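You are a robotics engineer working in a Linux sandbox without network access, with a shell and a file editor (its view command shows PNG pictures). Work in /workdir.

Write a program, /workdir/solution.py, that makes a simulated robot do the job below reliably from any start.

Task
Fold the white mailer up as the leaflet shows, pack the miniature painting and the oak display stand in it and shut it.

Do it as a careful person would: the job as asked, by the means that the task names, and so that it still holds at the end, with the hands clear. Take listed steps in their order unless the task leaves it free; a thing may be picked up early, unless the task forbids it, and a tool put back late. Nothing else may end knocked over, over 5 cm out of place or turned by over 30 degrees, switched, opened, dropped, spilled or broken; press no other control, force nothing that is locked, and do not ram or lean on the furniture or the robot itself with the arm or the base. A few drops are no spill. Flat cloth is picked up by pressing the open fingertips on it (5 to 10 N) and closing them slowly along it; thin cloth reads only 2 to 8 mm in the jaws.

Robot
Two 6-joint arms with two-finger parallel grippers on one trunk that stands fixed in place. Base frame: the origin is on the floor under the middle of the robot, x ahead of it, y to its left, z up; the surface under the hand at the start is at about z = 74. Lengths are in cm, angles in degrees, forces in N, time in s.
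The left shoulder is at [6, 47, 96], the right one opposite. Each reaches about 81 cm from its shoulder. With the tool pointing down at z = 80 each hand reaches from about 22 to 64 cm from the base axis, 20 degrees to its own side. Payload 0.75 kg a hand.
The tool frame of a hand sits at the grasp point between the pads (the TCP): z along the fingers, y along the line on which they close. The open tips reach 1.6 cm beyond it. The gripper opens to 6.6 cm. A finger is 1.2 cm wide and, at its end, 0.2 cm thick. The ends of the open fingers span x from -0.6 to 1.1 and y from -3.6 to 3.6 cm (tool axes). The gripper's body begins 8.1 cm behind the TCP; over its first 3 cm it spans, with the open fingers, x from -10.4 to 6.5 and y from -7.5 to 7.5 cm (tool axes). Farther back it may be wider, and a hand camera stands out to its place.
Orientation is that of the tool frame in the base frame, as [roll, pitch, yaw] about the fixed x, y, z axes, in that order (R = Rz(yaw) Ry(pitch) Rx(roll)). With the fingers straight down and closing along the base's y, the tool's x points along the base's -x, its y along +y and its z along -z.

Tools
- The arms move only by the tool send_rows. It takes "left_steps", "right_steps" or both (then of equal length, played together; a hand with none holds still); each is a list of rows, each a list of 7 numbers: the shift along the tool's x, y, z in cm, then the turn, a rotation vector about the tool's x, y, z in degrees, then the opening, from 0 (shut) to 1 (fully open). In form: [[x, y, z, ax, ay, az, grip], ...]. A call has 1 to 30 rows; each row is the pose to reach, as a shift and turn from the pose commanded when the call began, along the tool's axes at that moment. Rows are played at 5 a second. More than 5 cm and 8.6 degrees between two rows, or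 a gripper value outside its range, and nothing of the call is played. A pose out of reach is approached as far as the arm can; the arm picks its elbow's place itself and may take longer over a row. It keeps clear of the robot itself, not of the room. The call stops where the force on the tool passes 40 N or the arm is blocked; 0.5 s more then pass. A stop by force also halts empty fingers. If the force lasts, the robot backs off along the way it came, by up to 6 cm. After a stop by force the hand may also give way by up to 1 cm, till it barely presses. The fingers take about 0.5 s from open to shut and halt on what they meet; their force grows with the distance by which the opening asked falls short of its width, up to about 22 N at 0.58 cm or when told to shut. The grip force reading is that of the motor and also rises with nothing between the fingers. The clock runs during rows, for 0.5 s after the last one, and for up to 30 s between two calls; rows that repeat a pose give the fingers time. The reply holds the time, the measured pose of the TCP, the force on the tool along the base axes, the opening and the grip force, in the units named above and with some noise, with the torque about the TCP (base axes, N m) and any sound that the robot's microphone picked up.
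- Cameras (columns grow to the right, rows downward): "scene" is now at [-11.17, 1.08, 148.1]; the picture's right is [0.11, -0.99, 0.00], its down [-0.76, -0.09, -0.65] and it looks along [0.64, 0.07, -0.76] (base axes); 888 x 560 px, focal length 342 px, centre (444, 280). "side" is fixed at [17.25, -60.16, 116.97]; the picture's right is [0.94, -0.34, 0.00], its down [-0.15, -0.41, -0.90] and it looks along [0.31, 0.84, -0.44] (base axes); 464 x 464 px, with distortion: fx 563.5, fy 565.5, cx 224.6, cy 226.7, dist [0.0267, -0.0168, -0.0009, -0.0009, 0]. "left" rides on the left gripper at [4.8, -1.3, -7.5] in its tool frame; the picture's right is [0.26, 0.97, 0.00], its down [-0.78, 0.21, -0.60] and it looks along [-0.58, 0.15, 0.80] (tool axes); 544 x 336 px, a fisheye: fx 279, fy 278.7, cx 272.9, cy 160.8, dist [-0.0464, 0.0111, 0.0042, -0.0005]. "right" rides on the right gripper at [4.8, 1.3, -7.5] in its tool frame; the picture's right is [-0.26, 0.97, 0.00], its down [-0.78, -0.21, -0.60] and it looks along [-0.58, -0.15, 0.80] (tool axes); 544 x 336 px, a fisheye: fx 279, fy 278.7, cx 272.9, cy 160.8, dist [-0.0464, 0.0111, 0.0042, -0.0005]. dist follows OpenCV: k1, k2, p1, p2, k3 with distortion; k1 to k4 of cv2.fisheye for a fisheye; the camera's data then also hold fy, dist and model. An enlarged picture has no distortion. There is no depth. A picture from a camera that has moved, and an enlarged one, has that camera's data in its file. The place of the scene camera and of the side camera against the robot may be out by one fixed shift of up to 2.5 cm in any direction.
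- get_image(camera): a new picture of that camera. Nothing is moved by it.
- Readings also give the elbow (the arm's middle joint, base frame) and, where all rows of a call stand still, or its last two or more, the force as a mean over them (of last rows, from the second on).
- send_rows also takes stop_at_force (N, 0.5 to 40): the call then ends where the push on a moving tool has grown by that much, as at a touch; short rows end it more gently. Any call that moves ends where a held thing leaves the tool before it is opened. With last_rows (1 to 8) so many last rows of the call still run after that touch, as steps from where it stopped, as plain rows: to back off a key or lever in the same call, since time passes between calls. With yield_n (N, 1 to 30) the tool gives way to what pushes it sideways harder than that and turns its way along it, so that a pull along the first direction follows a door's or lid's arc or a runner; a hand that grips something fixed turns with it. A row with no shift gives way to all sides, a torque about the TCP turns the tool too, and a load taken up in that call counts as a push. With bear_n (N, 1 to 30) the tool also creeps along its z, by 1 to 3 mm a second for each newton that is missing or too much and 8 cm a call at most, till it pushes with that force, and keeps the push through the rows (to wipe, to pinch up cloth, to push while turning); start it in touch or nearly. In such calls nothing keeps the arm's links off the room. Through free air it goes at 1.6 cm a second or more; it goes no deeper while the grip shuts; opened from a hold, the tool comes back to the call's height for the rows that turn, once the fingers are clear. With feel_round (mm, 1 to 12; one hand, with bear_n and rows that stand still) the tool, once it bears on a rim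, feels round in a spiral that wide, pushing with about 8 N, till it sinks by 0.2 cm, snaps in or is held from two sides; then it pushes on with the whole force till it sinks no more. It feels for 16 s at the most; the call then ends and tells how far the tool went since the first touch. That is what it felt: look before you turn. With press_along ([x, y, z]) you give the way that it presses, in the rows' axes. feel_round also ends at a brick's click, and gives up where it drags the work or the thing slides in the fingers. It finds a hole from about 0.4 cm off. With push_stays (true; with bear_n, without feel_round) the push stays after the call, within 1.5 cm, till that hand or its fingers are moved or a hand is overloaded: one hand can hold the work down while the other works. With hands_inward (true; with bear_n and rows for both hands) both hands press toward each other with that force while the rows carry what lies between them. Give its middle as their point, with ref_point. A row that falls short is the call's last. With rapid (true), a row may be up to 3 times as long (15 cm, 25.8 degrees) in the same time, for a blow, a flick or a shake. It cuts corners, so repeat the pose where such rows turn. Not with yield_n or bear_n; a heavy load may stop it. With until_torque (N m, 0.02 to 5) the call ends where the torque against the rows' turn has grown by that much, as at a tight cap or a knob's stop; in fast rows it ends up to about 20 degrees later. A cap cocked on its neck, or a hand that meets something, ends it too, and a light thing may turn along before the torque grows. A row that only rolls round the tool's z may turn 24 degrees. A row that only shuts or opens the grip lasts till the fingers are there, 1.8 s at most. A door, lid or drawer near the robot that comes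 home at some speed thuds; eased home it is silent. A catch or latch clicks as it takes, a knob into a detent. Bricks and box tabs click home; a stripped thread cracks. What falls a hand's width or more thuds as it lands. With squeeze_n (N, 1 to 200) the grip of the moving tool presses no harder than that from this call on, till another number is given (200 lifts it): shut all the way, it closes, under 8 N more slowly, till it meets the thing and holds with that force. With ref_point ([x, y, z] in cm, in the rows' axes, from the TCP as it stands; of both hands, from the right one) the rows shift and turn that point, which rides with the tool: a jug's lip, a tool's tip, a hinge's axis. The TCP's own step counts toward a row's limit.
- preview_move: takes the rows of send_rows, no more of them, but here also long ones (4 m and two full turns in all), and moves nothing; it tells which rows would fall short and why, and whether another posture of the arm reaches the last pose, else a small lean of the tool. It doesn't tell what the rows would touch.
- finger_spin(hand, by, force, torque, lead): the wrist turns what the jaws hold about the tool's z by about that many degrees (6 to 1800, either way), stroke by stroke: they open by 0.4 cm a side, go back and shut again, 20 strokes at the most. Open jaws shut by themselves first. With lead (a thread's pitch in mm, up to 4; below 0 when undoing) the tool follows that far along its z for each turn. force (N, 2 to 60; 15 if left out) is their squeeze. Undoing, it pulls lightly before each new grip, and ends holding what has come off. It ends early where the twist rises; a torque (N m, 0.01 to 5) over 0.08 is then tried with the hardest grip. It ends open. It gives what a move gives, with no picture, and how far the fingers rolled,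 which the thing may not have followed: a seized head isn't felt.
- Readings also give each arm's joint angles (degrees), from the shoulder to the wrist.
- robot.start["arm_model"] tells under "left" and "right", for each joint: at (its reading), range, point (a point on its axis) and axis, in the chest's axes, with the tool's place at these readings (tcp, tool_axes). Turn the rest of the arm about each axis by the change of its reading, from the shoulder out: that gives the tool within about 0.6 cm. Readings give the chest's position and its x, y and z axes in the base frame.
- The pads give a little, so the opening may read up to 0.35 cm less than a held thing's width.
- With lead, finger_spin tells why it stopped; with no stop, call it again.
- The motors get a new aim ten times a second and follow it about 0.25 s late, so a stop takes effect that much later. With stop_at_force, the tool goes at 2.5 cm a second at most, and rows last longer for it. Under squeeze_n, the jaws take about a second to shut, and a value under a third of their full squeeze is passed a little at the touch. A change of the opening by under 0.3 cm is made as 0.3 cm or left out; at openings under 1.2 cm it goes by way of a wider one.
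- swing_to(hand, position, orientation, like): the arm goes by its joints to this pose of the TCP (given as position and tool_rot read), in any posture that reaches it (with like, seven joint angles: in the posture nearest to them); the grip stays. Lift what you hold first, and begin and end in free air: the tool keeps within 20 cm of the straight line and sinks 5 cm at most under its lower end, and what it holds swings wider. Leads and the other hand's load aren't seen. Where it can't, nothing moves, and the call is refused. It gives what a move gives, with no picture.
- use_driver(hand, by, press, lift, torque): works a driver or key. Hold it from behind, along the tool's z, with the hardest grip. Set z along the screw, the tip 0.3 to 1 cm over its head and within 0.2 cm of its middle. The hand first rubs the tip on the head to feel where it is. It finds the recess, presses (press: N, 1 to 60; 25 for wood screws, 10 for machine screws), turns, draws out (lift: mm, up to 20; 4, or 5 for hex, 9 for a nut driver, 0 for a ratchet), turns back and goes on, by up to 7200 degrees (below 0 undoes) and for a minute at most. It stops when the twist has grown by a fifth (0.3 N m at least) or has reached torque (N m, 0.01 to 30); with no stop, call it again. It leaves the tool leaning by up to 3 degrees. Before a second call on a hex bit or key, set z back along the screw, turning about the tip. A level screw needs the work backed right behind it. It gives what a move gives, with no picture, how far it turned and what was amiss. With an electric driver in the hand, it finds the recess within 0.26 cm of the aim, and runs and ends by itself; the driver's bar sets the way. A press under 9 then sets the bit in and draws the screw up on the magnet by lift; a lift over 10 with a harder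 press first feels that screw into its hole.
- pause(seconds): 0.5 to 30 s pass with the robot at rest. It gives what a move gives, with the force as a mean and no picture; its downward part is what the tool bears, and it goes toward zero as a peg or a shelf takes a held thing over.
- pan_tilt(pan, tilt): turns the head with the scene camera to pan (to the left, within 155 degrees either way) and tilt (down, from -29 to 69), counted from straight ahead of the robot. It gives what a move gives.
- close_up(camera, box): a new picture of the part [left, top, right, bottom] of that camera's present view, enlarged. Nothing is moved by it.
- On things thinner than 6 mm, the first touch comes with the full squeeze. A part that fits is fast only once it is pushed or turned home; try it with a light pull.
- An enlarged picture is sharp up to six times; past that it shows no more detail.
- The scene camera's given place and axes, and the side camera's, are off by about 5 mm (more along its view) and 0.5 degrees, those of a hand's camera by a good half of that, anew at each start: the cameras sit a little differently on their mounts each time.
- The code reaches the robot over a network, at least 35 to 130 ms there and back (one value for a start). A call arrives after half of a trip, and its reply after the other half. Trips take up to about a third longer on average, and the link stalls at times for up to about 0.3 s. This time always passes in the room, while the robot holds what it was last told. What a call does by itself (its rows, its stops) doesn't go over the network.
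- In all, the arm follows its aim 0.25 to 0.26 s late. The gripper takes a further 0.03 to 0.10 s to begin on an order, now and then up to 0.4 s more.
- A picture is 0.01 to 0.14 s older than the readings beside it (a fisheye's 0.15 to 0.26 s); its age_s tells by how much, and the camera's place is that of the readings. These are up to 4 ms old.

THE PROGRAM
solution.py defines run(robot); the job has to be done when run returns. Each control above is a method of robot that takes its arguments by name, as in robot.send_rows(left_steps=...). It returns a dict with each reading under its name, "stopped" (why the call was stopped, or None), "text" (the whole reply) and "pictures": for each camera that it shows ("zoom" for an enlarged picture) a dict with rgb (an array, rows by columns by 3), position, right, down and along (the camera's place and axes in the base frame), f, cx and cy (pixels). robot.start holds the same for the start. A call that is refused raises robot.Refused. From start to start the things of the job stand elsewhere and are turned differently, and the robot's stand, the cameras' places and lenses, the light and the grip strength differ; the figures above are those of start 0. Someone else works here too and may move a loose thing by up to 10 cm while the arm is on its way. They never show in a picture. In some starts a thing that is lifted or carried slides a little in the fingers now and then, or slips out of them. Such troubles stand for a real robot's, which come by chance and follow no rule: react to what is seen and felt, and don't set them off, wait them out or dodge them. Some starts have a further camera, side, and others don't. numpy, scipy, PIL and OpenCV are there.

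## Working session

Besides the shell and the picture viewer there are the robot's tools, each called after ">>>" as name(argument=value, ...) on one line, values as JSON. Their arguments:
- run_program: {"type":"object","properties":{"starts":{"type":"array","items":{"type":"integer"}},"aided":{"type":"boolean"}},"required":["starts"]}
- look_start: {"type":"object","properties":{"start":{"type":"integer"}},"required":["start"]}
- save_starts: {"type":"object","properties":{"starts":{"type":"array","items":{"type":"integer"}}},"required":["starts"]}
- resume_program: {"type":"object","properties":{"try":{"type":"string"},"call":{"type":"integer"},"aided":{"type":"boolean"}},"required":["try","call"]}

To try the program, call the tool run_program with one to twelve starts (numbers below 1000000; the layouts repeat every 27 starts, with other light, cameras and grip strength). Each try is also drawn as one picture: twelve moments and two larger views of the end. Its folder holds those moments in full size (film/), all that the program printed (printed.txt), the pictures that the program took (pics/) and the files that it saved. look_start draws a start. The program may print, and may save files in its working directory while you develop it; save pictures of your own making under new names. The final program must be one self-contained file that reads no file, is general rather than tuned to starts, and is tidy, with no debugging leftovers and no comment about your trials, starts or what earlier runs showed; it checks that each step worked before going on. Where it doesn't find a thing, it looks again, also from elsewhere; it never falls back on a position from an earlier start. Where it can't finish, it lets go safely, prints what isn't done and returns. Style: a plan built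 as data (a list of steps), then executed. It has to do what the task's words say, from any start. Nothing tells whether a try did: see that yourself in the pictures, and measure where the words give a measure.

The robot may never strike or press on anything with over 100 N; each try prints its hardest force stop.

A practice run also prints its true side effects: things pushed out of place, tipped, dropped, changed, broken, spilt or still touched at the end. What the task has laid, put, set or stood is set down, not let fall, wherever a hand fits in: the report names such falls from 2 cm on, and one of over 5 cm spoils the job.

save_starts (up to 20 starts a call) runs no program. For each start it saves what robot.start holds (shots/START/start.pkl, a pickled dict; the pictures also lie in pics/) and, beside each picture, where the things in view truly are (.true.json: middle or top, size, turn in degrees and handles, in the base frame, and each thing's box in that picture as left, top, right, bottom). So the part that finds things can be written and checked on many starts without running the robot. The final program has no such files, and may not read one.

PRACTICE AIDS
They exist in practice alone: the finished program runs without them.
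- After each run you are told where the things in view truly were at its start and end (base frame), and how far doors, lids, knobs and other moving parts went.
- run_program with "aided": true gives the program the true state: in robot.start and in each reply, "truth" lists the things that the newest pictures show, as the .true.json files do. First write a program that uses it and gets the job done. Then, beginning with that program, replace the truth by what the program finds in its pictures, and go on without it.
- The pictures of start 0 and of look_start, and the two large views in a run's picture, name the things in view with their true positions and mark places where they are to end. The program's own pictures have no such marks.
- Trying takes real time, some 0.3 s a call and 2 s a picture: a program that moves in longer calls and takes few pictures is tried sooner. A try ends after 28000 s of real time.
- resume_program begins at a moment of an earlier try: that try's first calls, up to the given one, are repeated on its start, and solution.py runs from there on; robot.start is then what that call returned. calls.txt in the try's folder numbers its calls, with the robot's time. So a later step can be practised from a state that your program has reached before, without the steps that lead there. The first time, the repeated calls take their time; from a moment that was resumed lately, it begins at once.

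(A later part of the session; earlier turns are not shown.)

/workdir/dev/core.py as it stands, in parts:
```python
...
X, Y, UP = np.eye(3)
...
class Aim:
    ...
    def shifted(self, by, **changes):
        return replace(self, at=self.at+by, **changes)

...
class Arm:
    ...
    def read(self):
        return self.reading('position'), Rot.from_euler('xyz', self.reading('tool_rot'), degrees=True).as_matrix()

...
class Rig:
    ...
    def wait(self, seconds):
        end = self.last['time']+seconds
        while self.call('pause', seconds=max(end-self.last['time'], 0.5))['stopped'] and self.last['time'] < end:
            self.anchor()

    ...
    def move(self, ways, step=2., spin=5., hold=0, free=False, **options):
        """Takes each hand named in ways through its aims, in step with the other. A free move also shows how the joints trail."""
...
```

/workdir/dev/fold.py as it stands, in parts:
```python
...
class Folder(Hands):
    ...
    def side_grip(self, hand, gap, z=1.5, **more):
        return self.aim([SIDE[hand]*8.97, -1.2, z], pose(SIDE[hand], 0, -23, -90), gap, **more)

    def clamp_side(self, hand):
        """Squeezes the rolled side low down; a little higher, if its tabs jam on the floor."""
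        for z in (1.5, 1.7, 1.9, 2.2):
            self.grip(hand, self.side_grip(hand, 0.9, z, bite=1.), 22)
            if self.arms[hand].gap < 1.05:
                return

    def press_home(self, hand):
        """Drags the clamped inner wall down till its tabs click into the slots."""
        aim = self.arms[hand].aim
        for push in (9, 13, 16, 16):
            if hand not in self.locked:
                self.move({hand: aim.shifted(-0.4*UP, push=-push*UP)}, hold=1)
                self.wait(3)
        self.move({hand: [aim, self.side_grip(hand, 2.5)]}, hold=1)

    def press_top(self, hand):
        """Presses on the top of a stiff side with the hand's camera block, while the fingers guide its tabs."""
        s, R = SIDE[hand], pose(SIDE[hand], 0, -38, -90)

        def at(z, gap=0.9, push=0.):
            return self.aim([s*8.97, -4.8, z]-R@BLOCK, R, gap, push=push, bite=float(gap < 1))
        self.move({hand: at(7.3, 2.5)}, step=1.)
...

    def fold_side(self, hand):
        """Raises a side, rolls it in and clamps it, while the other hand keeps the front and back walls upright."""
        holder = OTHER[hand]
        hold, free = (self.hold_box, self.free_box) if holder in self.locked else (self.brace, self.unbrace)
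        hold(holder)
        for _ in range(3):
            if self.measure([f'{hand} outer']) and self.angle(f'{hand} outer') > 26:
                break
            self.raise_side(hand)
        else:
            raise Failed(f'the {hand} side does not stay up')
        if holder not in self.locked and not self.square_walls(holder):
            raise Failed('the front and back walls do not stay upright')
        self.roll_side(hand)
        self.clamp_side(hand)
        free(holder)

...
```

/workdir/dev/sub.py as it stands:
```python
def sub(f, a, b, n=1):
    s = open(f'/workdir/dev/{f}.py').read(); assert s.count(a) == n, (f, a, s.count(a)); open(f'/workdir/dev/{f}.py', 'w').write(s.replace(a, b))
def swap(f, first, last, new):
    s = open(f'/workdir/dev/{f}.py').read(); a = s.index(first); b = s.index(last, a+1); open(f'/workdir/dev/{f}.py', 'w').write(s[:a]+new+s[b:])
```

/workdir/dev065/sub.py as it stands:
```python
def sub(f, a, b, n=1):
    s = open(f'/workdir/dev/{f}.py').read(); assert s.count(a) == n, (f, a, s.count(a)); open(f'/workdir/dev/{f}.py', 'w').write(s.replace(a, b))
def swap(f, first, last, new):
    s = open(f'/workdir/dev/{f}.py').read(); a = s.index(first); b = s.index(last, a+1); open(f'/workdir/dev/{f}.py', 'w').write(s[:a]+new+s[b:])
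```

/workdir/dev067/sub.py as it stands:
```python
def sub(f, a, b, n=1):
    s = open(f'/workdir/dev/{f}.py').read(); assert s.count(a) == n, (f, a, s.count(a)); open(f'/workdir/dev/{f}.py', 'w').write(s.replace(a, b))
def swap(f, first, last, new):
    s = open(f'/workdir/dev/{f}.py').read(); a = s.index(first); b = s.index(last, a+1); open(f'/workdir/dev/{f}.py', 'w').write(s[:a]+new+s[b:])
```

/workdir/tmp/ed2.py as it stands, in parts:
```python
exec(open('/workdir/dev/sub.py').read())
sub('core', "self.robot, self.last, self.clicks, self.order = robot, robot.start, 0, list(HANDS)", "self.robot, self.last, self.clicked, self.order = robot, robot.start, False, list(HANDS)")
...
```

```bash
cd /workdir && python3 - <<'E'
exec(open('dev/sub.py').read())
swap('fold','    def press_home(self, hand):','    def fold_side(self, hand):','''    def press_home(self, hand):
        """Drags the clamped inner wall down till its tabs click into the slots."""
        for again in range(3):
            if again:
                self.clamp_side(hand)
            aim = self.arms[hand].aim
            for push in (9, 13, 16, 16):
                if hand not in self.locked:
                    self.move({hand: aim.shifted(-0.4*UP, push=-push*UP)}, hold=1)
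                    self.wait(3)
            self.move({hand: [aim, self.side_grip(hand, 2.5)]}, hold=1)
            if hand in self.locked:
                return

''')
sub('fold','''        if hand not in self.locked:
            self.press_top(hand)
''','')
E
cat dev/core.py
```

```text
"""Folds the white mailer as its leaflet shows, packs the painting and the stand, and shuts the lid.

Card springs back, so each crease is bent past its goal and held there for a while. The mailer is tracked as a model of hinged
panels whose edges are laid on the pictures; the same fits tell the errors of the cameras and of the arms' joints.
The mailer's frame has its origin on the table under the middle of its floor, X to the right and Y toward the lid.
"""
import re
import warnings
from dataclasses import dataclass, field, replace
from functools import cached_property
from itertools import product
from typing import Callable

import cv2
import numpy as np
from scipy.spatial.transform import Rotation as Rot

warnings.filterwarnings('ignore', message='Gimbal lock')
HANDS = ('left', 'right')
SIDE = {'left': -1, 'right': 1}
OTHER = {'left': 'right', 'right': 'left'}
TABLE = 74.0
X, Y, UP = np.eye(3)
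PLACE = ('x', 'y', 'yaw')
CAMERA = ('cam x', 'cam y', 'cam z', 'cam rx', 'cam ry', 'cam rz')


class Failed(Exception):
    """A move or a look that did not work out."""


# ---------------------------------------------------------------- geometry
def sind(a):
    return np.sin(np.radians(a))


def cosd(a):
    return np.cos(np.radians(a))


def unit(v):
    return np.array(v, float)/np.linalg.norm(v)


def rot(axis, deg):
    c, s = cosd(deg), sind(deg)
    return np.array({'x': [[1, 0, 0], [0, c, -s], [0, s, c]], 'y': [[c, 0, s], [0, 1, 0], [-s, 0, c]], 'z': [[c, -s, 0], [s, c, 0], [0, 0, 1]]}[axis])


def rotvec(R):
    return np.degrees(Rot.from_matrix(R).as_rotvec())


def turn(v):
    return Rot.from_rotvec(np.radians(v)).as_matrix()


def blend(A, B, f):
    return A@turn(f*rotvec(A.T@B))


def frame(z, x):
    """Tool axes with the fingers along z and the tool's x as near to x as can be."""
    z = unit(z)
    x = unit(np.array(x, float)-z*(np.array(x, float)@z))
    return np.column_stack([x, np.cross(z, x), z])


def pose(s, outward, backward, spin):
    """Tool axes, in the mailer's frame, for a hand that leans to side s and to the lid; spin turns the tool's x from that side to the lid."""
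    z = unit([-s*np.tan(np.radians(outward)), -np.tan(np.radians(backward)), -1])
    return turn(np.degrees(np.arccos(-z[2]))*unit(np.cross(-UP, z)+1e-9))@frame(-UP, [s*cosd(spin), sind(spin), 0])


# ---------------------------------------------------------------- the arms
SHOULDER = {'left': np.array([6., 47, 96]), 'right': np.array([6., -47, 96])}
UPPER, FORE, HAND, CRANK = 30.594, 30.0, 19.97, 11.31
LOW, HIGH = np.array([-175, -104, 13, -174, -104, -174.]), np.array([175, 69.7, 177, 174, 125, 174.])
LAG = np.array([0.17, 1.0, 0.45, 0.2, 0.27, 0.25])            # degrees that friction holds each joint back
SAG = np.array([0, 0.025, 0.015, 0.09, 0.07, 0])              # degrees per cm of the hand's lever
STIFF = np.array([250, 300, 780, 100, 400, 30.])              # N cm per degree
TIP = np.array([0.33, 0, 1.62])                               # between the fingers' ends, in the tool frame
BLOCK = np.array([4.47, 0, -9.12])                            # from there to the edge of the hand camera's block
OPEN = 6.6
BODY = np.array([*product((-3.2, 3.2), (-7.5, 7.5), (-7.2, -10.2)), *product((-10.4, 6.5), (-2.5, 2.5), (-9.4, -14)),
                 *product((-3, 3), (-3, 3), (-23,))])         # corners of the hand, in the tool frame
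FURNITURE = np.array([[(-99, -99, 0), (17, 99, 83.3)], [(-99, -99, 0), (99, -36, 91)], [(-99, 61, 0), (99, 99, 200)],
                      [(63, -10, 0), (99, 32, 100)], [(-99, -99, 0), (99, 99, TABLE)]])     # own plate, counter, wall, leaflet, table


def ik(hand, p, R, near=None):
    """Joint angles for a pose of the TCP, or None."""
    s, w = SIDE[hand], p-HAND*R[:, 2]-SHOULDER[hand]
    d = np.linalg.norm(w)
    if d >= UPPER+FORE:
        return None
    swivel, tilt = np.degrees([np.arctan2(w[1], w[0]), np.arctan2(np.hypot(w[0], w[1]), w[2])])
    a, b = (np.degrees(np.arccos((u*u+d*d-v*v)/(2*u*d))) for u, v in ((UPPER, FORE), (FORE, UPPER)))
    M = (rot('z', swivel)@rot('y', tilt+b)).T@R
    wrist = np.degrees([s*np.arctan2(M[1, 2], M[0, 2]), np.arccos(np.clip(M[2, 2], -1, 1)), s*np.arctan2(M[2, 1], -M[2, 0])])
    q = np.array([s*swivel, tilt-a-CRANK, a+b+CRANK, *wrist])
    if near is None:
        return q
    return min(((v-near+180) % 360-180+near for v in (q, flip(q))), key=lambda v: np.abs(v-near).sum())


def flip(q):
    """The same pose with the wrist bent the other way."""
    return (q*[1, 1, 1, 1, -1, 1]+[180, 180, 180, 0, 180, 0]) % 360-180


def within(q):
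    return q is not None and bool(np.all(q >= LOW) and np.all(q <= HIGH))


def chain(hand, q):
    """The TCP, the tool's axes, and a point and the axis of every joint."""
    s, shoulder = SIDE[hand], SHOULDER[hand]
    base = rot('z', s*q[0])
    fore = base@rot('y', q[1]+q[2])
    rolled = fore@rot('z', s*q[3])
    R = rolled@rot('y', q[4])@rot('z', s*q[5])
    elbow = shoulder+UPPER*(base@rot('y', q[1]+CRANK))[:, 2]
    wrist = elbow+FORE*fore[:, 2]
    return (wrist+HAND*R[:, 2], R, np.array([shoulder, shoulder, elbow, wrist, wrist, wrist]),
            np.array([s*UP, base[:, 1], base[:, 1], s*fore[:, 2], rolled[:, 1], s*R[:, 2]]))


@dataclass
class Aim:
    """Where a hand is to be: at is the end of the finger on the tool's side (-1 or 1; 0 for between the two)."""
    at: np.ndarray
    R: np.ndarray
    gap: float = OPEN
    side: int = 0
    push: np.ndarray = field(default_factory=lambda: np.zeros(3))     # the force that it is to bear with
    bite: float = 0.                                                  # how much narrower than gap the jaws are told to go

    def tip(self, side=0):
        return self.at+self.R[:, 1]*(side-self.side)*self.gap/2

    def shifted(self, by, **changes):
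        return replace(self, at=self.at+by, **changes)

    def eased(self, **changes):
        return replace(self, push=np.zeros(3), **changes)

    def outline(self):
        """Points on the edges of the finger that is meant, or of both."""
        b = np.arange(0, 5.8, 0.15)
        return np.concatenate([np.column_stack([x, s*y, -b])@self.R.T+self.tip(s) for s in ([self.side] if self.side else [-1, 1])
                               for x in (-0.52-0.32*b, 0.52+0.19*b) for y in (0.08*b, 0.1+0.45*b)])

    def toward(self, goal, f):
        at, gap, push, bite = (a+f*(b-a) for a, b in ((self.tip(goal.side), goal.at), (self.gap, goal.gap), (self.push, goal.push), (self.bite, goal.bite)))
        return Aim(at, blend(self.R, goal.R, f), gap, goal.side, push, bite)


class Arm:
    """One arm's readings, and what is known of their errors."""

    def __init__(self, rig, name):
        self.rig, self.name = rig, name
        self.offset = np.zeros(6)                                     # from the read to the true joint angles
        self.trail = np.array([-LAG, LAG])                            # what a joint trails by, going up and going down
        self.command, self.aim = (*self.read(), self.gap/OPEN), self.now()

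    def reading(self, what):
        return np.array(self.rig.last[f'{self.name}_{what}'], float)

    def read(self):
        return self.reading('position'), Rot.from_euler('xyz', self.reading('tool_rot'), degrees=True).as_matrix()

    @property
    def gap(self):
        return float(self.reading('finger_gap'))

    @property
    def squeeze(self):
        return float(self.reading('gripper_force'))

    def joints(self):
        raw = np.delete(self.reading('joint angles'), 2)
        q = ik(self.name, *self.read(), raw)
        return raw if q is None or np.abs(q-raw).max() > 1.5 else q

    def now(self):
        p, R = chain(self.name, self.joints()+self.offset)[:2]
        return Aim(p+R@TIP, R, self.gap)

    def miss(self, aim):
        return aim.at-self.now().tip(aim.side)

    def solve(self, aim, near=None):
        q = ik(self.name, aim.tip()-aim.R@TIP, aim.R, near)
        return None if q is None else q-self.offset

    def reach(self, aim, near=None):
        q = self.solve(aim, near)
        if not within(q):
            raise Failed(f'the {self.name} hand cannot reach {aim.at.round(1)}')
        return q

    def cramp(self, *aims):
        """0 for an easy path; more the nearer it comes to the end of a joint's range or to the furniture."""
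        q, worst = None, 0
        for aim in aims:
            q = self.solve(aim, q)
            if not within(q):
                return np.inf
            body = (aim.tip()+(BODY-TIP)@aim.R.T)[:, None]
            clear = np.maximum(FURNITURE[:, 0]-body, body-FURNITURE[:, 1]).max(2).min(0)
            room = np.array([*np.minimum(q-LOW, HIGH-q)/15, (q[2]-CRANK)/50, q[4]/25, *clear/3.5])
            worst = max(worst, np.sum(np.clip(1-room, 0, None)**2))
        return worst

    def row(self, aim, q, way):
        """The pose and grip to command so that the soft joints, going this way, end up at q."""
        _, R, points, axes = chain(self.name, q)
        weight, load = (np.sum(np.cross(at-points, force)*axes, 1) for at, force in ((points[3]+9*R[:, 2]-R[:, 0], -UP), (aim.at, aim.push)))
        trail = SAG*weight+self.trail[0]*(1+way)/2+self.trail[1]*(1-way)/2
        return (*chain(self.name, np.clip(q-trail+load/STIFF, LOW, HIGH))[:2], np.clip((aim.gap-aim.bite)/OPEN, 0, 1))

    def rows(self, aims):
        """The rows for some aims, the joint angles at the last, and the way that each joint goes there."""
        q, rows = self.joints(), []
        for aim in aims:
            last, q = q, self.reach(aim, q)
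            way = np.clip((q-last)/0.1, -1, 1)
            rows.append(self.row(aim, q, way))
        return rows, q, way


class Rig:
    """Moves the two arms."""

    def __init__(self, robot):
        self.robot, self.last, self.order = robot, robot.start, list(HANDS)
        self.locking, self.locked = None, set()                       # the side that is being locked, and those whose tabs have clicked
        self.arms = {name: Arm(self, name) for name in HANDS}

    def call(self, control, **arguments):
        try:
            reply = getattr(self.robot, control)(**arguments)
        except self.robot.Refused as refusal:
            raise Failed(f'{control} was refused: {refusal}') from None
        if 'left_position' in reply:
            self.last = reply
        if self.locking and 'click' in reply['text']:
            self.locked.add(self.locking)
        return reply

    def wait(self, seconds):
        end = self.last['time']+seconds
        while self.call('pause', seconds=max(end-self.last['time'], 0.5))['stopped'] and self.last['time'] < end:
            self.anchor()

    def swing_joints(self, arm, p, R, like):
        self.call('swing_to', hand=arm.name, position=p.tolist(), orientation=Rot.from_matrix(R).as_euler('xyz', degrees=True).tolist(),
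                  like=np.insert(like, 2, 0).tolist())
        arm.command = p, R, arm.command[2]

    def swing(self, hand, aim, flipped=False):
        """Goes to an aim joint by joint; flipped bends the wrist the other way."""
        arm = self.arms[hand]
        q = arm.reach(aim)
        if flipped:
            q = arm.reach(aim, flip(q))
        self.swing_joints(arm, *arm.row(aim, q, 0)[:2], q)
        arm.aim = arm.aim.eased(at=aim.tip(), R=aim.R, side=0)
        if self.last['stopped']:
            self.halt(self.last['stopped'])

    def anchor(self):
        """A stop, or a high force, puts the measured pose in place of the commanded one: this commands it anew."""
        for _ in range(3):
            stopped = False
            for arm in self.arms.values():
                try:
                    self.swing_joints(arm, *arm.command[:2], arm.joints())
                    stopped = stopped or self.last['stopped']
                except Failed:
                    arm.command = (*arm.read(), arm.command[2])
            if not stopped:
                return
        for arm in self.arms.values():
            arm.command = (*arm.read(), arm.command[2])

    def halt(self, why):
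        for arm in self.arms.values():
            arm.aim = replace(arm.now(), bite=arm.aim.bite)
            arm.command = arm.row(arm.aim, arm.joints(), 0)
        self.anchor()
        raise Failed(why)

    def send(self, rows, **options):
        """Plays each arm's rows, with further ones between any that lie too far apart."""
        done = {arm: [arm.command] for arm in rows}
        while next(iter(rows.values())):
            if any(np.linalg.norm(r[0][0]-done[arm][-1][0]) > 4.8 or np.linalg.norm(rotvec(done[arm][-1][1].T@r[0][1])) > 8.3
                   for arm, r in rows.items()):
                for arm, r in rows.items():
                    p, R, _ = done[arm][-1]
                    r.insert(0, ((p+r[0][0])/2, blend(R, r[0][1], 0.5), r[0][2]))
            else:
                for arm, r in rows.items():
                    done[arm].append(r.pop(0))
        first, end = 1, len(next(iter(done.values())))
        while first < end:
            last, steps = min(first+30, end), {}
            for arm, r in done.items():
                p0, R0, _ = arm.command
                steps[arm.name+'_steps'] = [[*((p-p0)@R0).tolist(), *rotvec(R0.T@R).tolist(), float(grip)] for p, R, grip in r[first:last]]
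            stopped = self.call('send_rows', **steps, **options)['stopped']
            slack = re.search(r'row (\d+).*held thing left', stopped or '')      # card that eases between the fingers counts as such
            if slack:
                last = min(first+int(slack[1]), last)
            elif stopped or 'out of reach' in self.last['text']:
                self.halt(stopped or 'a pose is out of reach')
            for arm, r in done.items():
                arm.command = r[last-1]
            if slack or any(np.linalg.norm(arm.reading('contact_force')) > 38 for arm in self.arms.values()):
                self.anchor()
            first = last

    def move(self, ways, step=2., spin=5., hold=0, free=False, **options):
        """Takes each hand named in ways through its aims, in step with the other. A free move also shows how the joints trail."""
        self.order.sort(key=lambda hand: hand in ways)
        ways = {self.arms[hand]: way if isinstance(way, list) else [way] for hand, way in ways.items()}
        aims = {arm: [arm.aim] for arm in ways}
        for i in range(max(map(len, ways.values()))):
            legs = {arm: (aims[arm][-1], way[min(i, len(way)-1)]) for arm, way in ways.items()}
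            n = int(np.ceil(max(max(np.linalg.norm(b.at-a.tip(b.side))/step, np.linalg.norm(rotvec(a.R.T@b.R))/spin,
                                    np.linalg.norm(b.push-a.push)/10, abs(b.side*(b.gap-a.gap))/0.6, 0.1) for a, b in legs.values())))
            for arm, (a, b) in legs.items():
                aims[arm] += [a.toward(b, (k+1)/n) for k in range(n)]
        plans, before = {arm: arm.rows(aims[arm][1:]) for arm in ways}, {arm: arm.joints() for arm in ways}
        self.send({arm: rows+rows[-1:]*hold for arm, (rows, _, _) in plans.items()}, **options)
        for arm, (_, q, way) in plans.items():
            arm.aim = aims[arm][-1]
            for j in np.nonzero(free & (np.abs(way) == 1) & (np.abs(arm.joints()-before[arm]) > 0.3))[0]:
                arm.trail[int(way[j] < 0), j] += 0.4*np.clip(arm.joints()[j]-q[j], -0.5, 0.5)

    def travel(self, ways, **options):
        """A move through free air, on which the wrist rolls the way that its range allows."""
        paths = {hand: [] for hand in ways}
        for hand, way in ways.items():
            arm = self.arms[hand]
            start, q = arm.aim, arm.joints()
            for goal in way if isinstance(way, list) else [way]:
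                end = arm.reach(goal)
                paths[hand] += [replace(start.toward(goal, f), R=chain(hand, q+f*(end-q)+arm.offset)[1]) for f in (0.25, 0.5, 0.75)]+[goal]
                start, q = goal, end
        self.move(paths, step=4., spin=7.5, free=True, **options)

    def track(self, hand, aims):
        """Goes from aim to aim, and takes the miss at each into account for the next."""
        miss = np.zeros(3)
        for aim in aims:
            self.move({hand: aim.shifted(miss)}, step=0.6)
            miss += np.clip(0.7*self.arms[hand].miss(aim), -0.3, 0.3)

    def grip(self, hand, aim, squeeze):
        """Closes the jaws, and waits till they stand still."""
        self.move({hand: aim}, squeeze_n=squeeze, hold=3)
        for _ in range(5):
            gap = self.arms[hand].gap
            self.wait(0.5)
            if gap-self.arms[hand].gap < 0.1:
                break

    def firm(self, hand):
        """Pushes on till the hand is where it was aimed."""
        arm = self.arms[hand]
        goal, way = arm.aim, unit(arm.aim.push)
        for _ in range(3):
            if arm.miss(goal)@way > 0.1:
                self.move({hand: arm.aim.shifted(min(arm.miss(goal)@way, 0.6)*way)})
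```

```bash
cd /workdir && cat dev/eyes.py dev/hands.py
```

```text
# ---------------------------------------------------------------- looking
class Eyes(Rig):
    """Learns the mailer's place and the errors of arms and cameras from every picture and touch, by a Kalman filter.

    Its values are the mailer's x, y and yaw; each arm's six joint offsets and its camera's shift and turn; the scene camera's shift and turn."""
    PARTS = {'left': slice(3, 15), 'right': slice(15, 27), 'scene': slice(27, 33)}
    MIDDLE = np.array([36, 14, TABLE])

    def __init__(self, robot):
        super().__init__(robot)
        self.state, self.scene = {}, None
        self.mounts = {camera: np.zeros(6) for camera in self.PARTS}
        self.doubt = np.diag(np.square([0, 0, 0]+[0.8, 0.8, 0.8, 2.5, 0.8, 3, 0.08, 0.08, 0.1, 0.35, 0.35, 0.35]*2+[1.3, 1.3, 2, 0.6, 0.6, 0.6]))
        self.random = np.random.default_rng(0)

    @property
    def axes(self):
        return rot('z', self.state['yaw'])

    @property
    def origin(self):
        return np.array([self.state['x'], self.state['y'], TABLE])

    def angle(self, crease):
        return self.state.get(crease, 0.)

    def disturbed(self, moved, turned):
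        self.doubt += np.diag(np.square([moved, moved, turned]+([0.03]*6+[0]*6)*2+[0]*6))

    def learn(self, slope, miss, noise):
        gain = self.doubt@slope.T@np.linalg.inv(slope@self.doubt@slope.T+noise)
        change = gain@miss
        self.doubt = self.doubt-gain@slope@self.doubt
        self.state.update({k: self.state[k]+c for k, c in zip(PLACE, change)})
        for camera, part in self.PARTS.items():
            self.mounts[camera] += change[part][-6:]
        for hand, arm in self.arms.items():
            arm.offset = arm.offset+change[self.PARTS[hand]][:6]

    def touched(self, hand, height):
        """The finger that the hand is aimed by rests on something this high above the table."""
        arm = self.arms[hand]
        now = arm.now()
        finger = replace(now, at=now.tip(arm.aim.side), side=arm.aim.side)
        _, _, points, axes = chain(hand, arm.joints()+arm.offset)
        slope = np.zeros((1, len(self.doubt)))
        slope[0, self.PARTS[hand]][:6] = np.radians(np.cross(axes, finger.at-points))[:, 2]
        self.learn(slope, np.clip([TABLE+height-finger.outline()[:, 2].min()], -0.6, 0.6), 0.07**2)

    def picture(self, camera, at=None, half=33):
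        """A hand's picture, taken at rest; or the scene camera's, enlarged about a point."""
        if camera != 'scene':
            self.wait(0.5)
            return self.call('get_image', camera=camera)['pictures'][camera]
        at = self.origin+self.axes@[0, 5, 3] if at is None else at
        (u, v), wide = View(self.scene).pixels(at), half*self.scene['f']/np.linalg.norm(at-self.scene['position'])
        rows, columns = np.shape(self.scene['rgb'])[:2]
        box = np.clip([u-wide, v-0.63*wide, u+wide, v+0.63*wide], 0, [columns, rows]*2)
        return self.call('close_up', camera='scene', box=[int(k) for k in box])['pictures']['zoom']

    def view(self, camera, picture):
        """The picture as from the camera's true place, and how that place, against the mailer, depends on the filter's values."""
        slope, mount = np.zeros((6, len(self.doubt))), self.mounts[camera]
        if camera == 'scene':
            view = View(picture, self.MIDDLE, mount[:3], turn(mount[3:]))
            slope[:, self.PARTS[camera]] = np.eye(6)
        else:
            arm = self.arms[camera]
            (p0, R0), (p, R, points, axes) = arm.read(), chain(camera, arm.joints()+arm.offset)
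            view = View(picture, p0+R0@TIP, p-p0+(R-R0)@TIP+R@mount[:3], R@turn(mount[3:])@R0.T)
            slope[:, self.PARTS[camera]] = np.block([[np.radians(np.cross(axes, view.pivot-points)).T, R, 0*R], [axes.T, 0*R, R]])
        if self.state:
            slope[0, 0] = slope[1, 1] = slope[5, 2] = -1
            slope[:3, 2] = np.radians(np.cross(view.pivot-self.origin, UP))
        return view, slope

    def find_mount(self, hand):
        """Measures where the hand's camera sits, by the fingers in its picture."""
        view, arm = View(self.picture(hand)), self.arms[hand]
        p, R = arm.read()
        found = fit_fingers(view, p, R, arm.gap)
        if found.hits > 25:
            self.mounts[hand][:3] = [found.state[k] for k in CAMERA[:3]]@R
        else:
            self.doubt[self.PARTS[hand], self.PARTS[hand]][6:9, 6:9] = 0.3**2*np.eye(3)

    def look(self, camera, creases={}, picture=None, least=0.22):
        """Lays the mailer on a picture, and tells if it was there. creases names the angles to be measured, and how far each may be off."""
        view, slope = self.view(camera, picture or self.picture(camera))
        noise = np.diag(np.square([0.02]*3+[0.03]*3 if camera == 'scene' else [0.07]*3+[0.18]*3))
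        expected = slope@self.doubt@slope.T+noise
        spread = np.minimum(2*np.sqrt(np.diag(expected)), [1.5]*3+[4]*3)
        shape, fits = mailer_shape(view, self.state), []
        for guess in [np.zeros(6), *self.random.multivariate_normal(np.zeros(6), expected, 20 if spread[3:5].max() > 2 else 2)]:
            reaches = (2, 1.4)*bool(spread[3:5].max() > 2)+(1., 0.5, 0.25, 0.12)
            fits.append(shape.snap({**self.state, **dict(zip(CAMERA, guess))}, {**dict(zip(CAMERA, spread)), **creases}, reaches))
            if fits[-1].share > 0.55:
                break
        found = max(fits, key=lambda f: f.hits)
        if found.hits < 35 or found.share < least:
            return False
        error = np.array([found.state.pop(k) for k in CAMERA])
        self.state = found.state
        self.learn(slope, error, noise*max(1, 110/found.hits)**2+found.doubt[:6, :6])
        return True

    def confirm(self, hand, creases={}):
        """A last look before a hand touches the mailer."""
        self.disturbed(0.3, 1)
        if not (self.look(hand, creases) or self.look('scene', creases)):
            raise Failed('the mailer is not where it was')

    def measure(self, creases):
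        """Finds the mailer near where it was left, with these creases at any angle."""
        picture = self.picture('scene')
        view, before = self.view('scene', picture)[0], self.state
        still = [n for n in PANELS if not any(n in family(crease) for crease in creases)]
        shape = mailer_shape(view, before, still if len(still) > 4 else PANELS)
        guesses = [before, search(view, card_pixels(view), mailer_faces, before, 11, before['yaw']+np.arange(-24, 25, 3.), 0.4)[0]]
        guesses += [{**guess, **{k: guess[k]+self.random.normal(0, off) for k, off in zip(PLACE, (1, 1, 3))}} for guess in guesses*3]
        state = max((shape.snap(guess, dict(x=1., y=1., yaw=4.), (2, 1.4, 1, 0.5, 0.3)) for guess in guesses), key=lambda fit: fit.hits).state
        for name in creases:
            state.update(sweep(view, state, name))
        self.state = state
        self.disturbed(1, 4)
        loose = {name: 3 for name in ('front', 'back', 'lid') if state.get('front' if name == 'front' else 'back', 0) > 10}
        bends = {n: 6 for name in creases if name.endswith('outer') and state[name] < 80 for n in family(name)}
        if self.look('scene', {**loose, **bends, **dict.fromkeys(creases, 5)}, picture, 0.4):
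            return True
        self.state = before
        return False

    def search_mailer(self, camera):
        view = self.view(camera, self.picture(camera, self.MIDDLE+[4, 0, 0], 58))[0]
        image, yaws = card_pixels(view), self.state['yaw']+np.arange(-70, 71, 5.) if self.angle('front') > 20 else np.arange(-180, 180, 5.)
        state, _ = search(view, image, mailer_faces, {**self.state, 'x': self.MIDDLE[0], 'y': self.MIDDLE[1]}, 25, yaws, 0.5)
        self.state, _ = search(view, image, mailer_faces, state, 4, state['yaw']+np.arange(-6, 7, 2))
        self.disturbed(3, 8)

    def spot(self, thing, camera, near=None):
        """Where a thing lies, or None. It is sought by its colour on the whole table, or as what is not table near a state."""
        view = self.view(camera, self.picture(camera, self.MIDDLE+[4, 0, 0], 58))[0]
        image = solid_pixels(view) if near else thing.pixels(view)
        state, score = search(view, image, thing.faces, near or dict(x=42, y=16), 4 if near else 46, np.arange(0, 180, 10.))
        if score > (0.3 if near else 0.4):
            state, _ = search(view, image, thing.faces, state, 3, state['yaw']+np.arange(-9, 10, 3), 0.15)
            return thing.fit(view, state, dict(x=0.5, y=0.5, yaw=4))


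# ---------------------------------------------------------------- moves that several steps share
HINGE, WALL = 5.65, 5.9
SPRING = 0.015                                                # N cm per degree, for each cm of a crease
CREEP = 15                                                    # seconds till a held crease has given all that it will
LENGTH = {name: np.ptp(CREASES[name], axis=0).max()+1 for name in CREASES}
WALLS, WINGS = ('front', 'back'), ('left wing', 'right wing')
EARS = {side: (f'{side} front ear', f'{side} back ear') for side in HANDS}


def rest(angle):
    """Where a crease springs back to after it was held at this angle."""
    return 0.73*(angle-25)


def span(start, end, step=6):
    return np.linspace(start, end, int(abs(end-start)/step)+2)


class Hands(Eyes):
    """Places and tool axes are given here in the mailer's frame."""

    def aim(self, at, R, gap=OPEN, side=0, push=0., bite=0.):
        return Aim(self.origin+self.axes@np.array(at, float), self.axes@R, gap, side, -push*UP, bite)

    def beside(self, aim, *shifts):
        return [aim.shifted(self.axes@np.array(shift, float)) for shift in shifts]

    def against(self, name, angle, spot, R, gap=0., side=0, off=0., force=0., **creases):
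        """The aim that puts a finger on a panel's outer face, with its tip over spot, when the panel is folded to angle."""
        axes, origin = placed({**self.state, name: angle, **creases})[name]
        aim = Aim(origin+axes@[*spot, 0], self.axes@R, gap, side, force*axes[:, 2])
        points = (aim.outline()-origin)@axes
        return aim.shifted(-axes[:, 2]*(np.max(points[over(name, points), 2], initial=0)+THICK/2+off))

    def arc(self, name, keys, start, end, **more):
        """Aims that push a panel from one angle to another. keys has, for some angles, the spot to push on and the tool's axes."""
        aims, (_, crease, out, _) = [], PANELS[name]
        for angle in span(start, end):
            at = np.interp(angle, [key[0] for key in keys], range(len(keys)))
            i = min(int(at), len(keys)-2)
            (_, a, A), (_, b, B) = keys[i:i+2]
            spot = np.array(a)+(at-i)*(np.array(b)-a)
            force = SPRING*LENGTH[name]*np.clip(min(angle-self.angle(name), angle/2), 0, None)/((spot-crease)@out)
            aims.append(self.against(name, angle, spot, blend(A, B, at-i), force=force, **more))
        return aims

    def across(self, name, spot, along, x, gap, out=0., push=0., **creases):
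        """The aim that has a panel between the jaws, which point along a direction in it; out draws them back."""
        axes, origin = placed({**self.state, **creases})[name]
        R = axes@frame([*along, 0], x)
        return Aim(origin+axes@[*spot, 0]-out*R[:, 2], R, gap, 0, -push*UP, 1.5*(gap <= THICK))

    def pinch(self, hand, aim, squeeze=22):
        self.grip(hand, aim, squeeze)
        if not aim.gap-0.35 < self.arms[hand].gap < aim.gap+0.5 or self.arms[hand].gap < 0.12:
            raise Failed(f'the {hand} hand did not get hold of the card')

    def rise(self, *hands, height=14.):
        aims = {hand: self.arms[hand].aim.eased() for hand in hands}
        self.move({hand: [aim, aim.shifted(max(TABLE+height-aim.at[2], 0)*UP)] for hand, aim in aims.items()}, step=3.)

    def away(self, hand):
        return Aim(np.array([36, 2-29*SIDE[hand], TABLE+19]), frame([0, 0.3*SIDE[hand], -1], [-1, -SIDE[hand], 0]))

    def aside(self, *hands):
        ways = {hand: self.away(hand) for hand in hands if np.linalg.norm(self.arms[hand].miss(self.away(hand))) > 3}
        if ways:
            self.travel(ways)

    def stow(self):
        """Clears the scene camera's view of the whole table."""
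        for hand in HANDS:
            self.swing(hand, Aim(np.array([30, -42*SIDE[hand], TABLE+30]), frame(-UP, -X)))

    def withdraw(self, hand):
        """Takes a hand away from wherever it is: it lets go, backs out, rises and leaves to its side."""
        s, now = SIDE[hand], self.arms[hand].now()
        if self.state and now.at[2] < TABLE+25 and np.linalg.norm(now.at-self.away(hand).at) > 3:
            loose = replace(now, gap=min(now.gap+1.5, OPEN)*(now.gap > 0.12))
            self.move({hand: loose}, hold=2)
            out = loose.shifted(-7*now.R[:, 2]+0.5*UP, gap=OPEN if 0.12 < now.gap < 2 else loose.gap)
            high = out.shifted(max(TABLE+12-out.at[2], 0)*UP)
            clear = self.beside(high, [s*max(21-s*(high.at-self.origin)@self.axes[:, 0], 0), 0, 4])[0]
            for aim in (out, high, clear):
                if self.arms[hand].cramp(aim) < 2:
                    self.move({hand: aim})
        self.swing(hand, self.away(hand))

    def survey(self, creases=()):
        """Measures the mailer. If it isn't where it was left, it is sought with the hands out of view, and then by their cameras."""
        for camera in (None, 'scene', *HANDS):
            if camera == 'scene':
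                self.stow()
            elif camera:
                self.swing(camera, self.away(camera))
            if camera:
                self.search_mailer(camera)
            if self.state and self.measure(creases):
                return
        raise Failed('the mailer cannot be found')

    def land(self, hands, at, height=THICK):
        """Sets fingers down lightly, and learns their height from the touch. at(hand, z, push) gives the aims."""
        self.move({hand: at(hand, height+1, 0) for hand in hands}, free=True)
        self.move({hand: [at(hand, height, 0), at(hand, height, 4)] for hand in hands}, step=0.4)
        for hand in hands:
            self.touched(hand, height)

    def hold(self, hand, spot, R, push=15., gap=0.):
        """Presses the mailer's floor down with the fingertips."""
        def at(_, z, push):
            return self.aim([*spot, z], R, gap, push=push)
        self.travel({hand: at(hand, 9, 0)})
        self.confirm(hand)
        self.land([hand], at)
        self.move({hand: at(hand, THICK, push)})

    def steady(self, hand):
        self.hold(hand, (SIDE[hand]*3.6, -2.2), pose(SIDE[hand], 17, -3, 180), 12)

    def box_grip(self, hand, gap, z=3.6, **more):
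        return self.aim([SIDE[hand]*8.97, -2.4, z], pose(SIDE[hand], 0, -20, 90), gap, **more)

    def hold_box(self, hand):
        """Holds the mailer by a finished side wall."""
        self.travel({hand: self.box_grip(hand, 3.5, 10)})
        self.confirm(hand)
        self.move({hand: self.box_grip(hand, 3.5)}, free=True)
        self.pinch(hand, self.box_grip(hand, 1., bite=1.5))
        self.move({hand: self.box_grip(hand, 1., bite=1.5, push=8)})

    def free_box(self, hand):
        self.move({hand: [self.box_grip(hand, 1., bite=1.5), self.box_grip(hand, 3.5)]}, hold=2)
        self.move({hand: self.box_grip(hand, 3.5, 10)})

    def press_side(self, hand, y):
        """Holds the mailer down by the top of a side wall."""
        s = SIDE[hand]

        def at(x, z, push=0.):
            return self.aim([s*x, y, z], pose(s, 45, 0, -90), 0, push=push)
        self.travel({hand: at(15, 10)})
        self.confirm(hand, {'lid': 3, 'tuck': 8, **dict.fromkeys(WINGS, 5)})
        self.move({hand: [at(11, 7.5), at(9.05, 7)]}, free=True)
        self.move({hand: [at(9.05, 6.3), at(9.05, 6.3, 12)]}, step=0.5)
        if self.arms[hand].now().at[2] < TABLE+5.6:
            raise Failed(f'the {hand} hand slid off the wall')

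    def leave(self, hand):
        aim = self.arms[hand].aim.eased()
        self.move({hand: self.beside(aim, [0, 0, 0], [0, 0, 0.5], [SIDE[hand]*7, 0, 4])})

    def place(self, station):
        """Slides the mailer to where both hands can do the next step."""
        goal = dict(zip(PLACE, station))
        for _ in range(3):
            there = all(abs(goal[k]-self.state[k]) < room for k, room in zip(PLACE, (0.9, 2, 5)))
            if there or not self.locked and any(self.angle(f'{side} outer') > 10 for side in HANDS):
                return
            if self.locked:
                self.shove(max(self.locked), goal)
            else:
                self.drag(goal)
            self.aside(*HANDS)
            self.survey()

    def shove(self, hand, goal):
        self.hold_box(hand)
        self.state.update(goal)
        self.move({hand: self.box_grip(hand, 1., bite=1.5, push=3)}, step=0.8, spin=3)
        self.free_box(hand)

    def drag(self, goal):
        """Slides the blank under the shut fingers of both hands, or of one where the other cannot reach it."""
        standing = self.angle('front') > 20
        spots = [(13, -2), (12.5, 0), (12.5, -3), (12.5, 3), (11.5, 8.5), (11.5, -8.5)][:1 if self.angle('back') > 66 else 2 if standing else None]

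        def choose(hand, spots, goal):
            s, ends = SIDE[hand], [placed(state)['floor'] for state in (self.state, goal)]
            leans = [(12, 0)] if standing else product((12, 25), (0, -15, 15))
            return min(((0.01*abs(y)+self.arms[hand].cramp(*(Aim(p+R@[s*x, y, 0], R@tool) for R, p in ends)), (s*x, y), tool)
                        for (x, y), tool in product(spots, [pose(s, *lean, 0) for lean in leans])), key=lambda way: way[0])
        ways = {hand: choose(hand, spots, goal) for hand in HANDS}
        if max(way[0] for way in ways.values()) > 3:
            goal = {**goal, 'yaw': self.state['yaw']}
            ways = dict([min(((hand, choose(hand, [(0, 0)], goal)) for hand in HANDS), key=lambda way: way[1][0])])

        def at(hand, z, push):
            return self.aim([*ways[hand][1], z], ways[hand][2], 0, push=push)
        self.travel({hand: at(hand, 9, 0) for hand in ways})
        self.confirm(min(ways))
        self.land(ways, at)
        self.move({hand: at(hand, THICK, 7) for hand in ways})
        self.state.update(goal)
        self.move({hand: at(hand, THICK, 7) for hand in ways}, step=0.8, spin=3)
        misses = {hand: np.clip(self.arms[hand].miss(self.arms[hand].aim), -1.5, 1.5)*[1, 1, 0] for hand in ways}
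        self.move({hand: self.arms[hand].aim.shifted(miss) for hand, miss in misses.items()}, step=0.5)
        self.move({hand: at(hand, THICK, 0) for hand in ways})
        self.rise(*ways, height=8)
```

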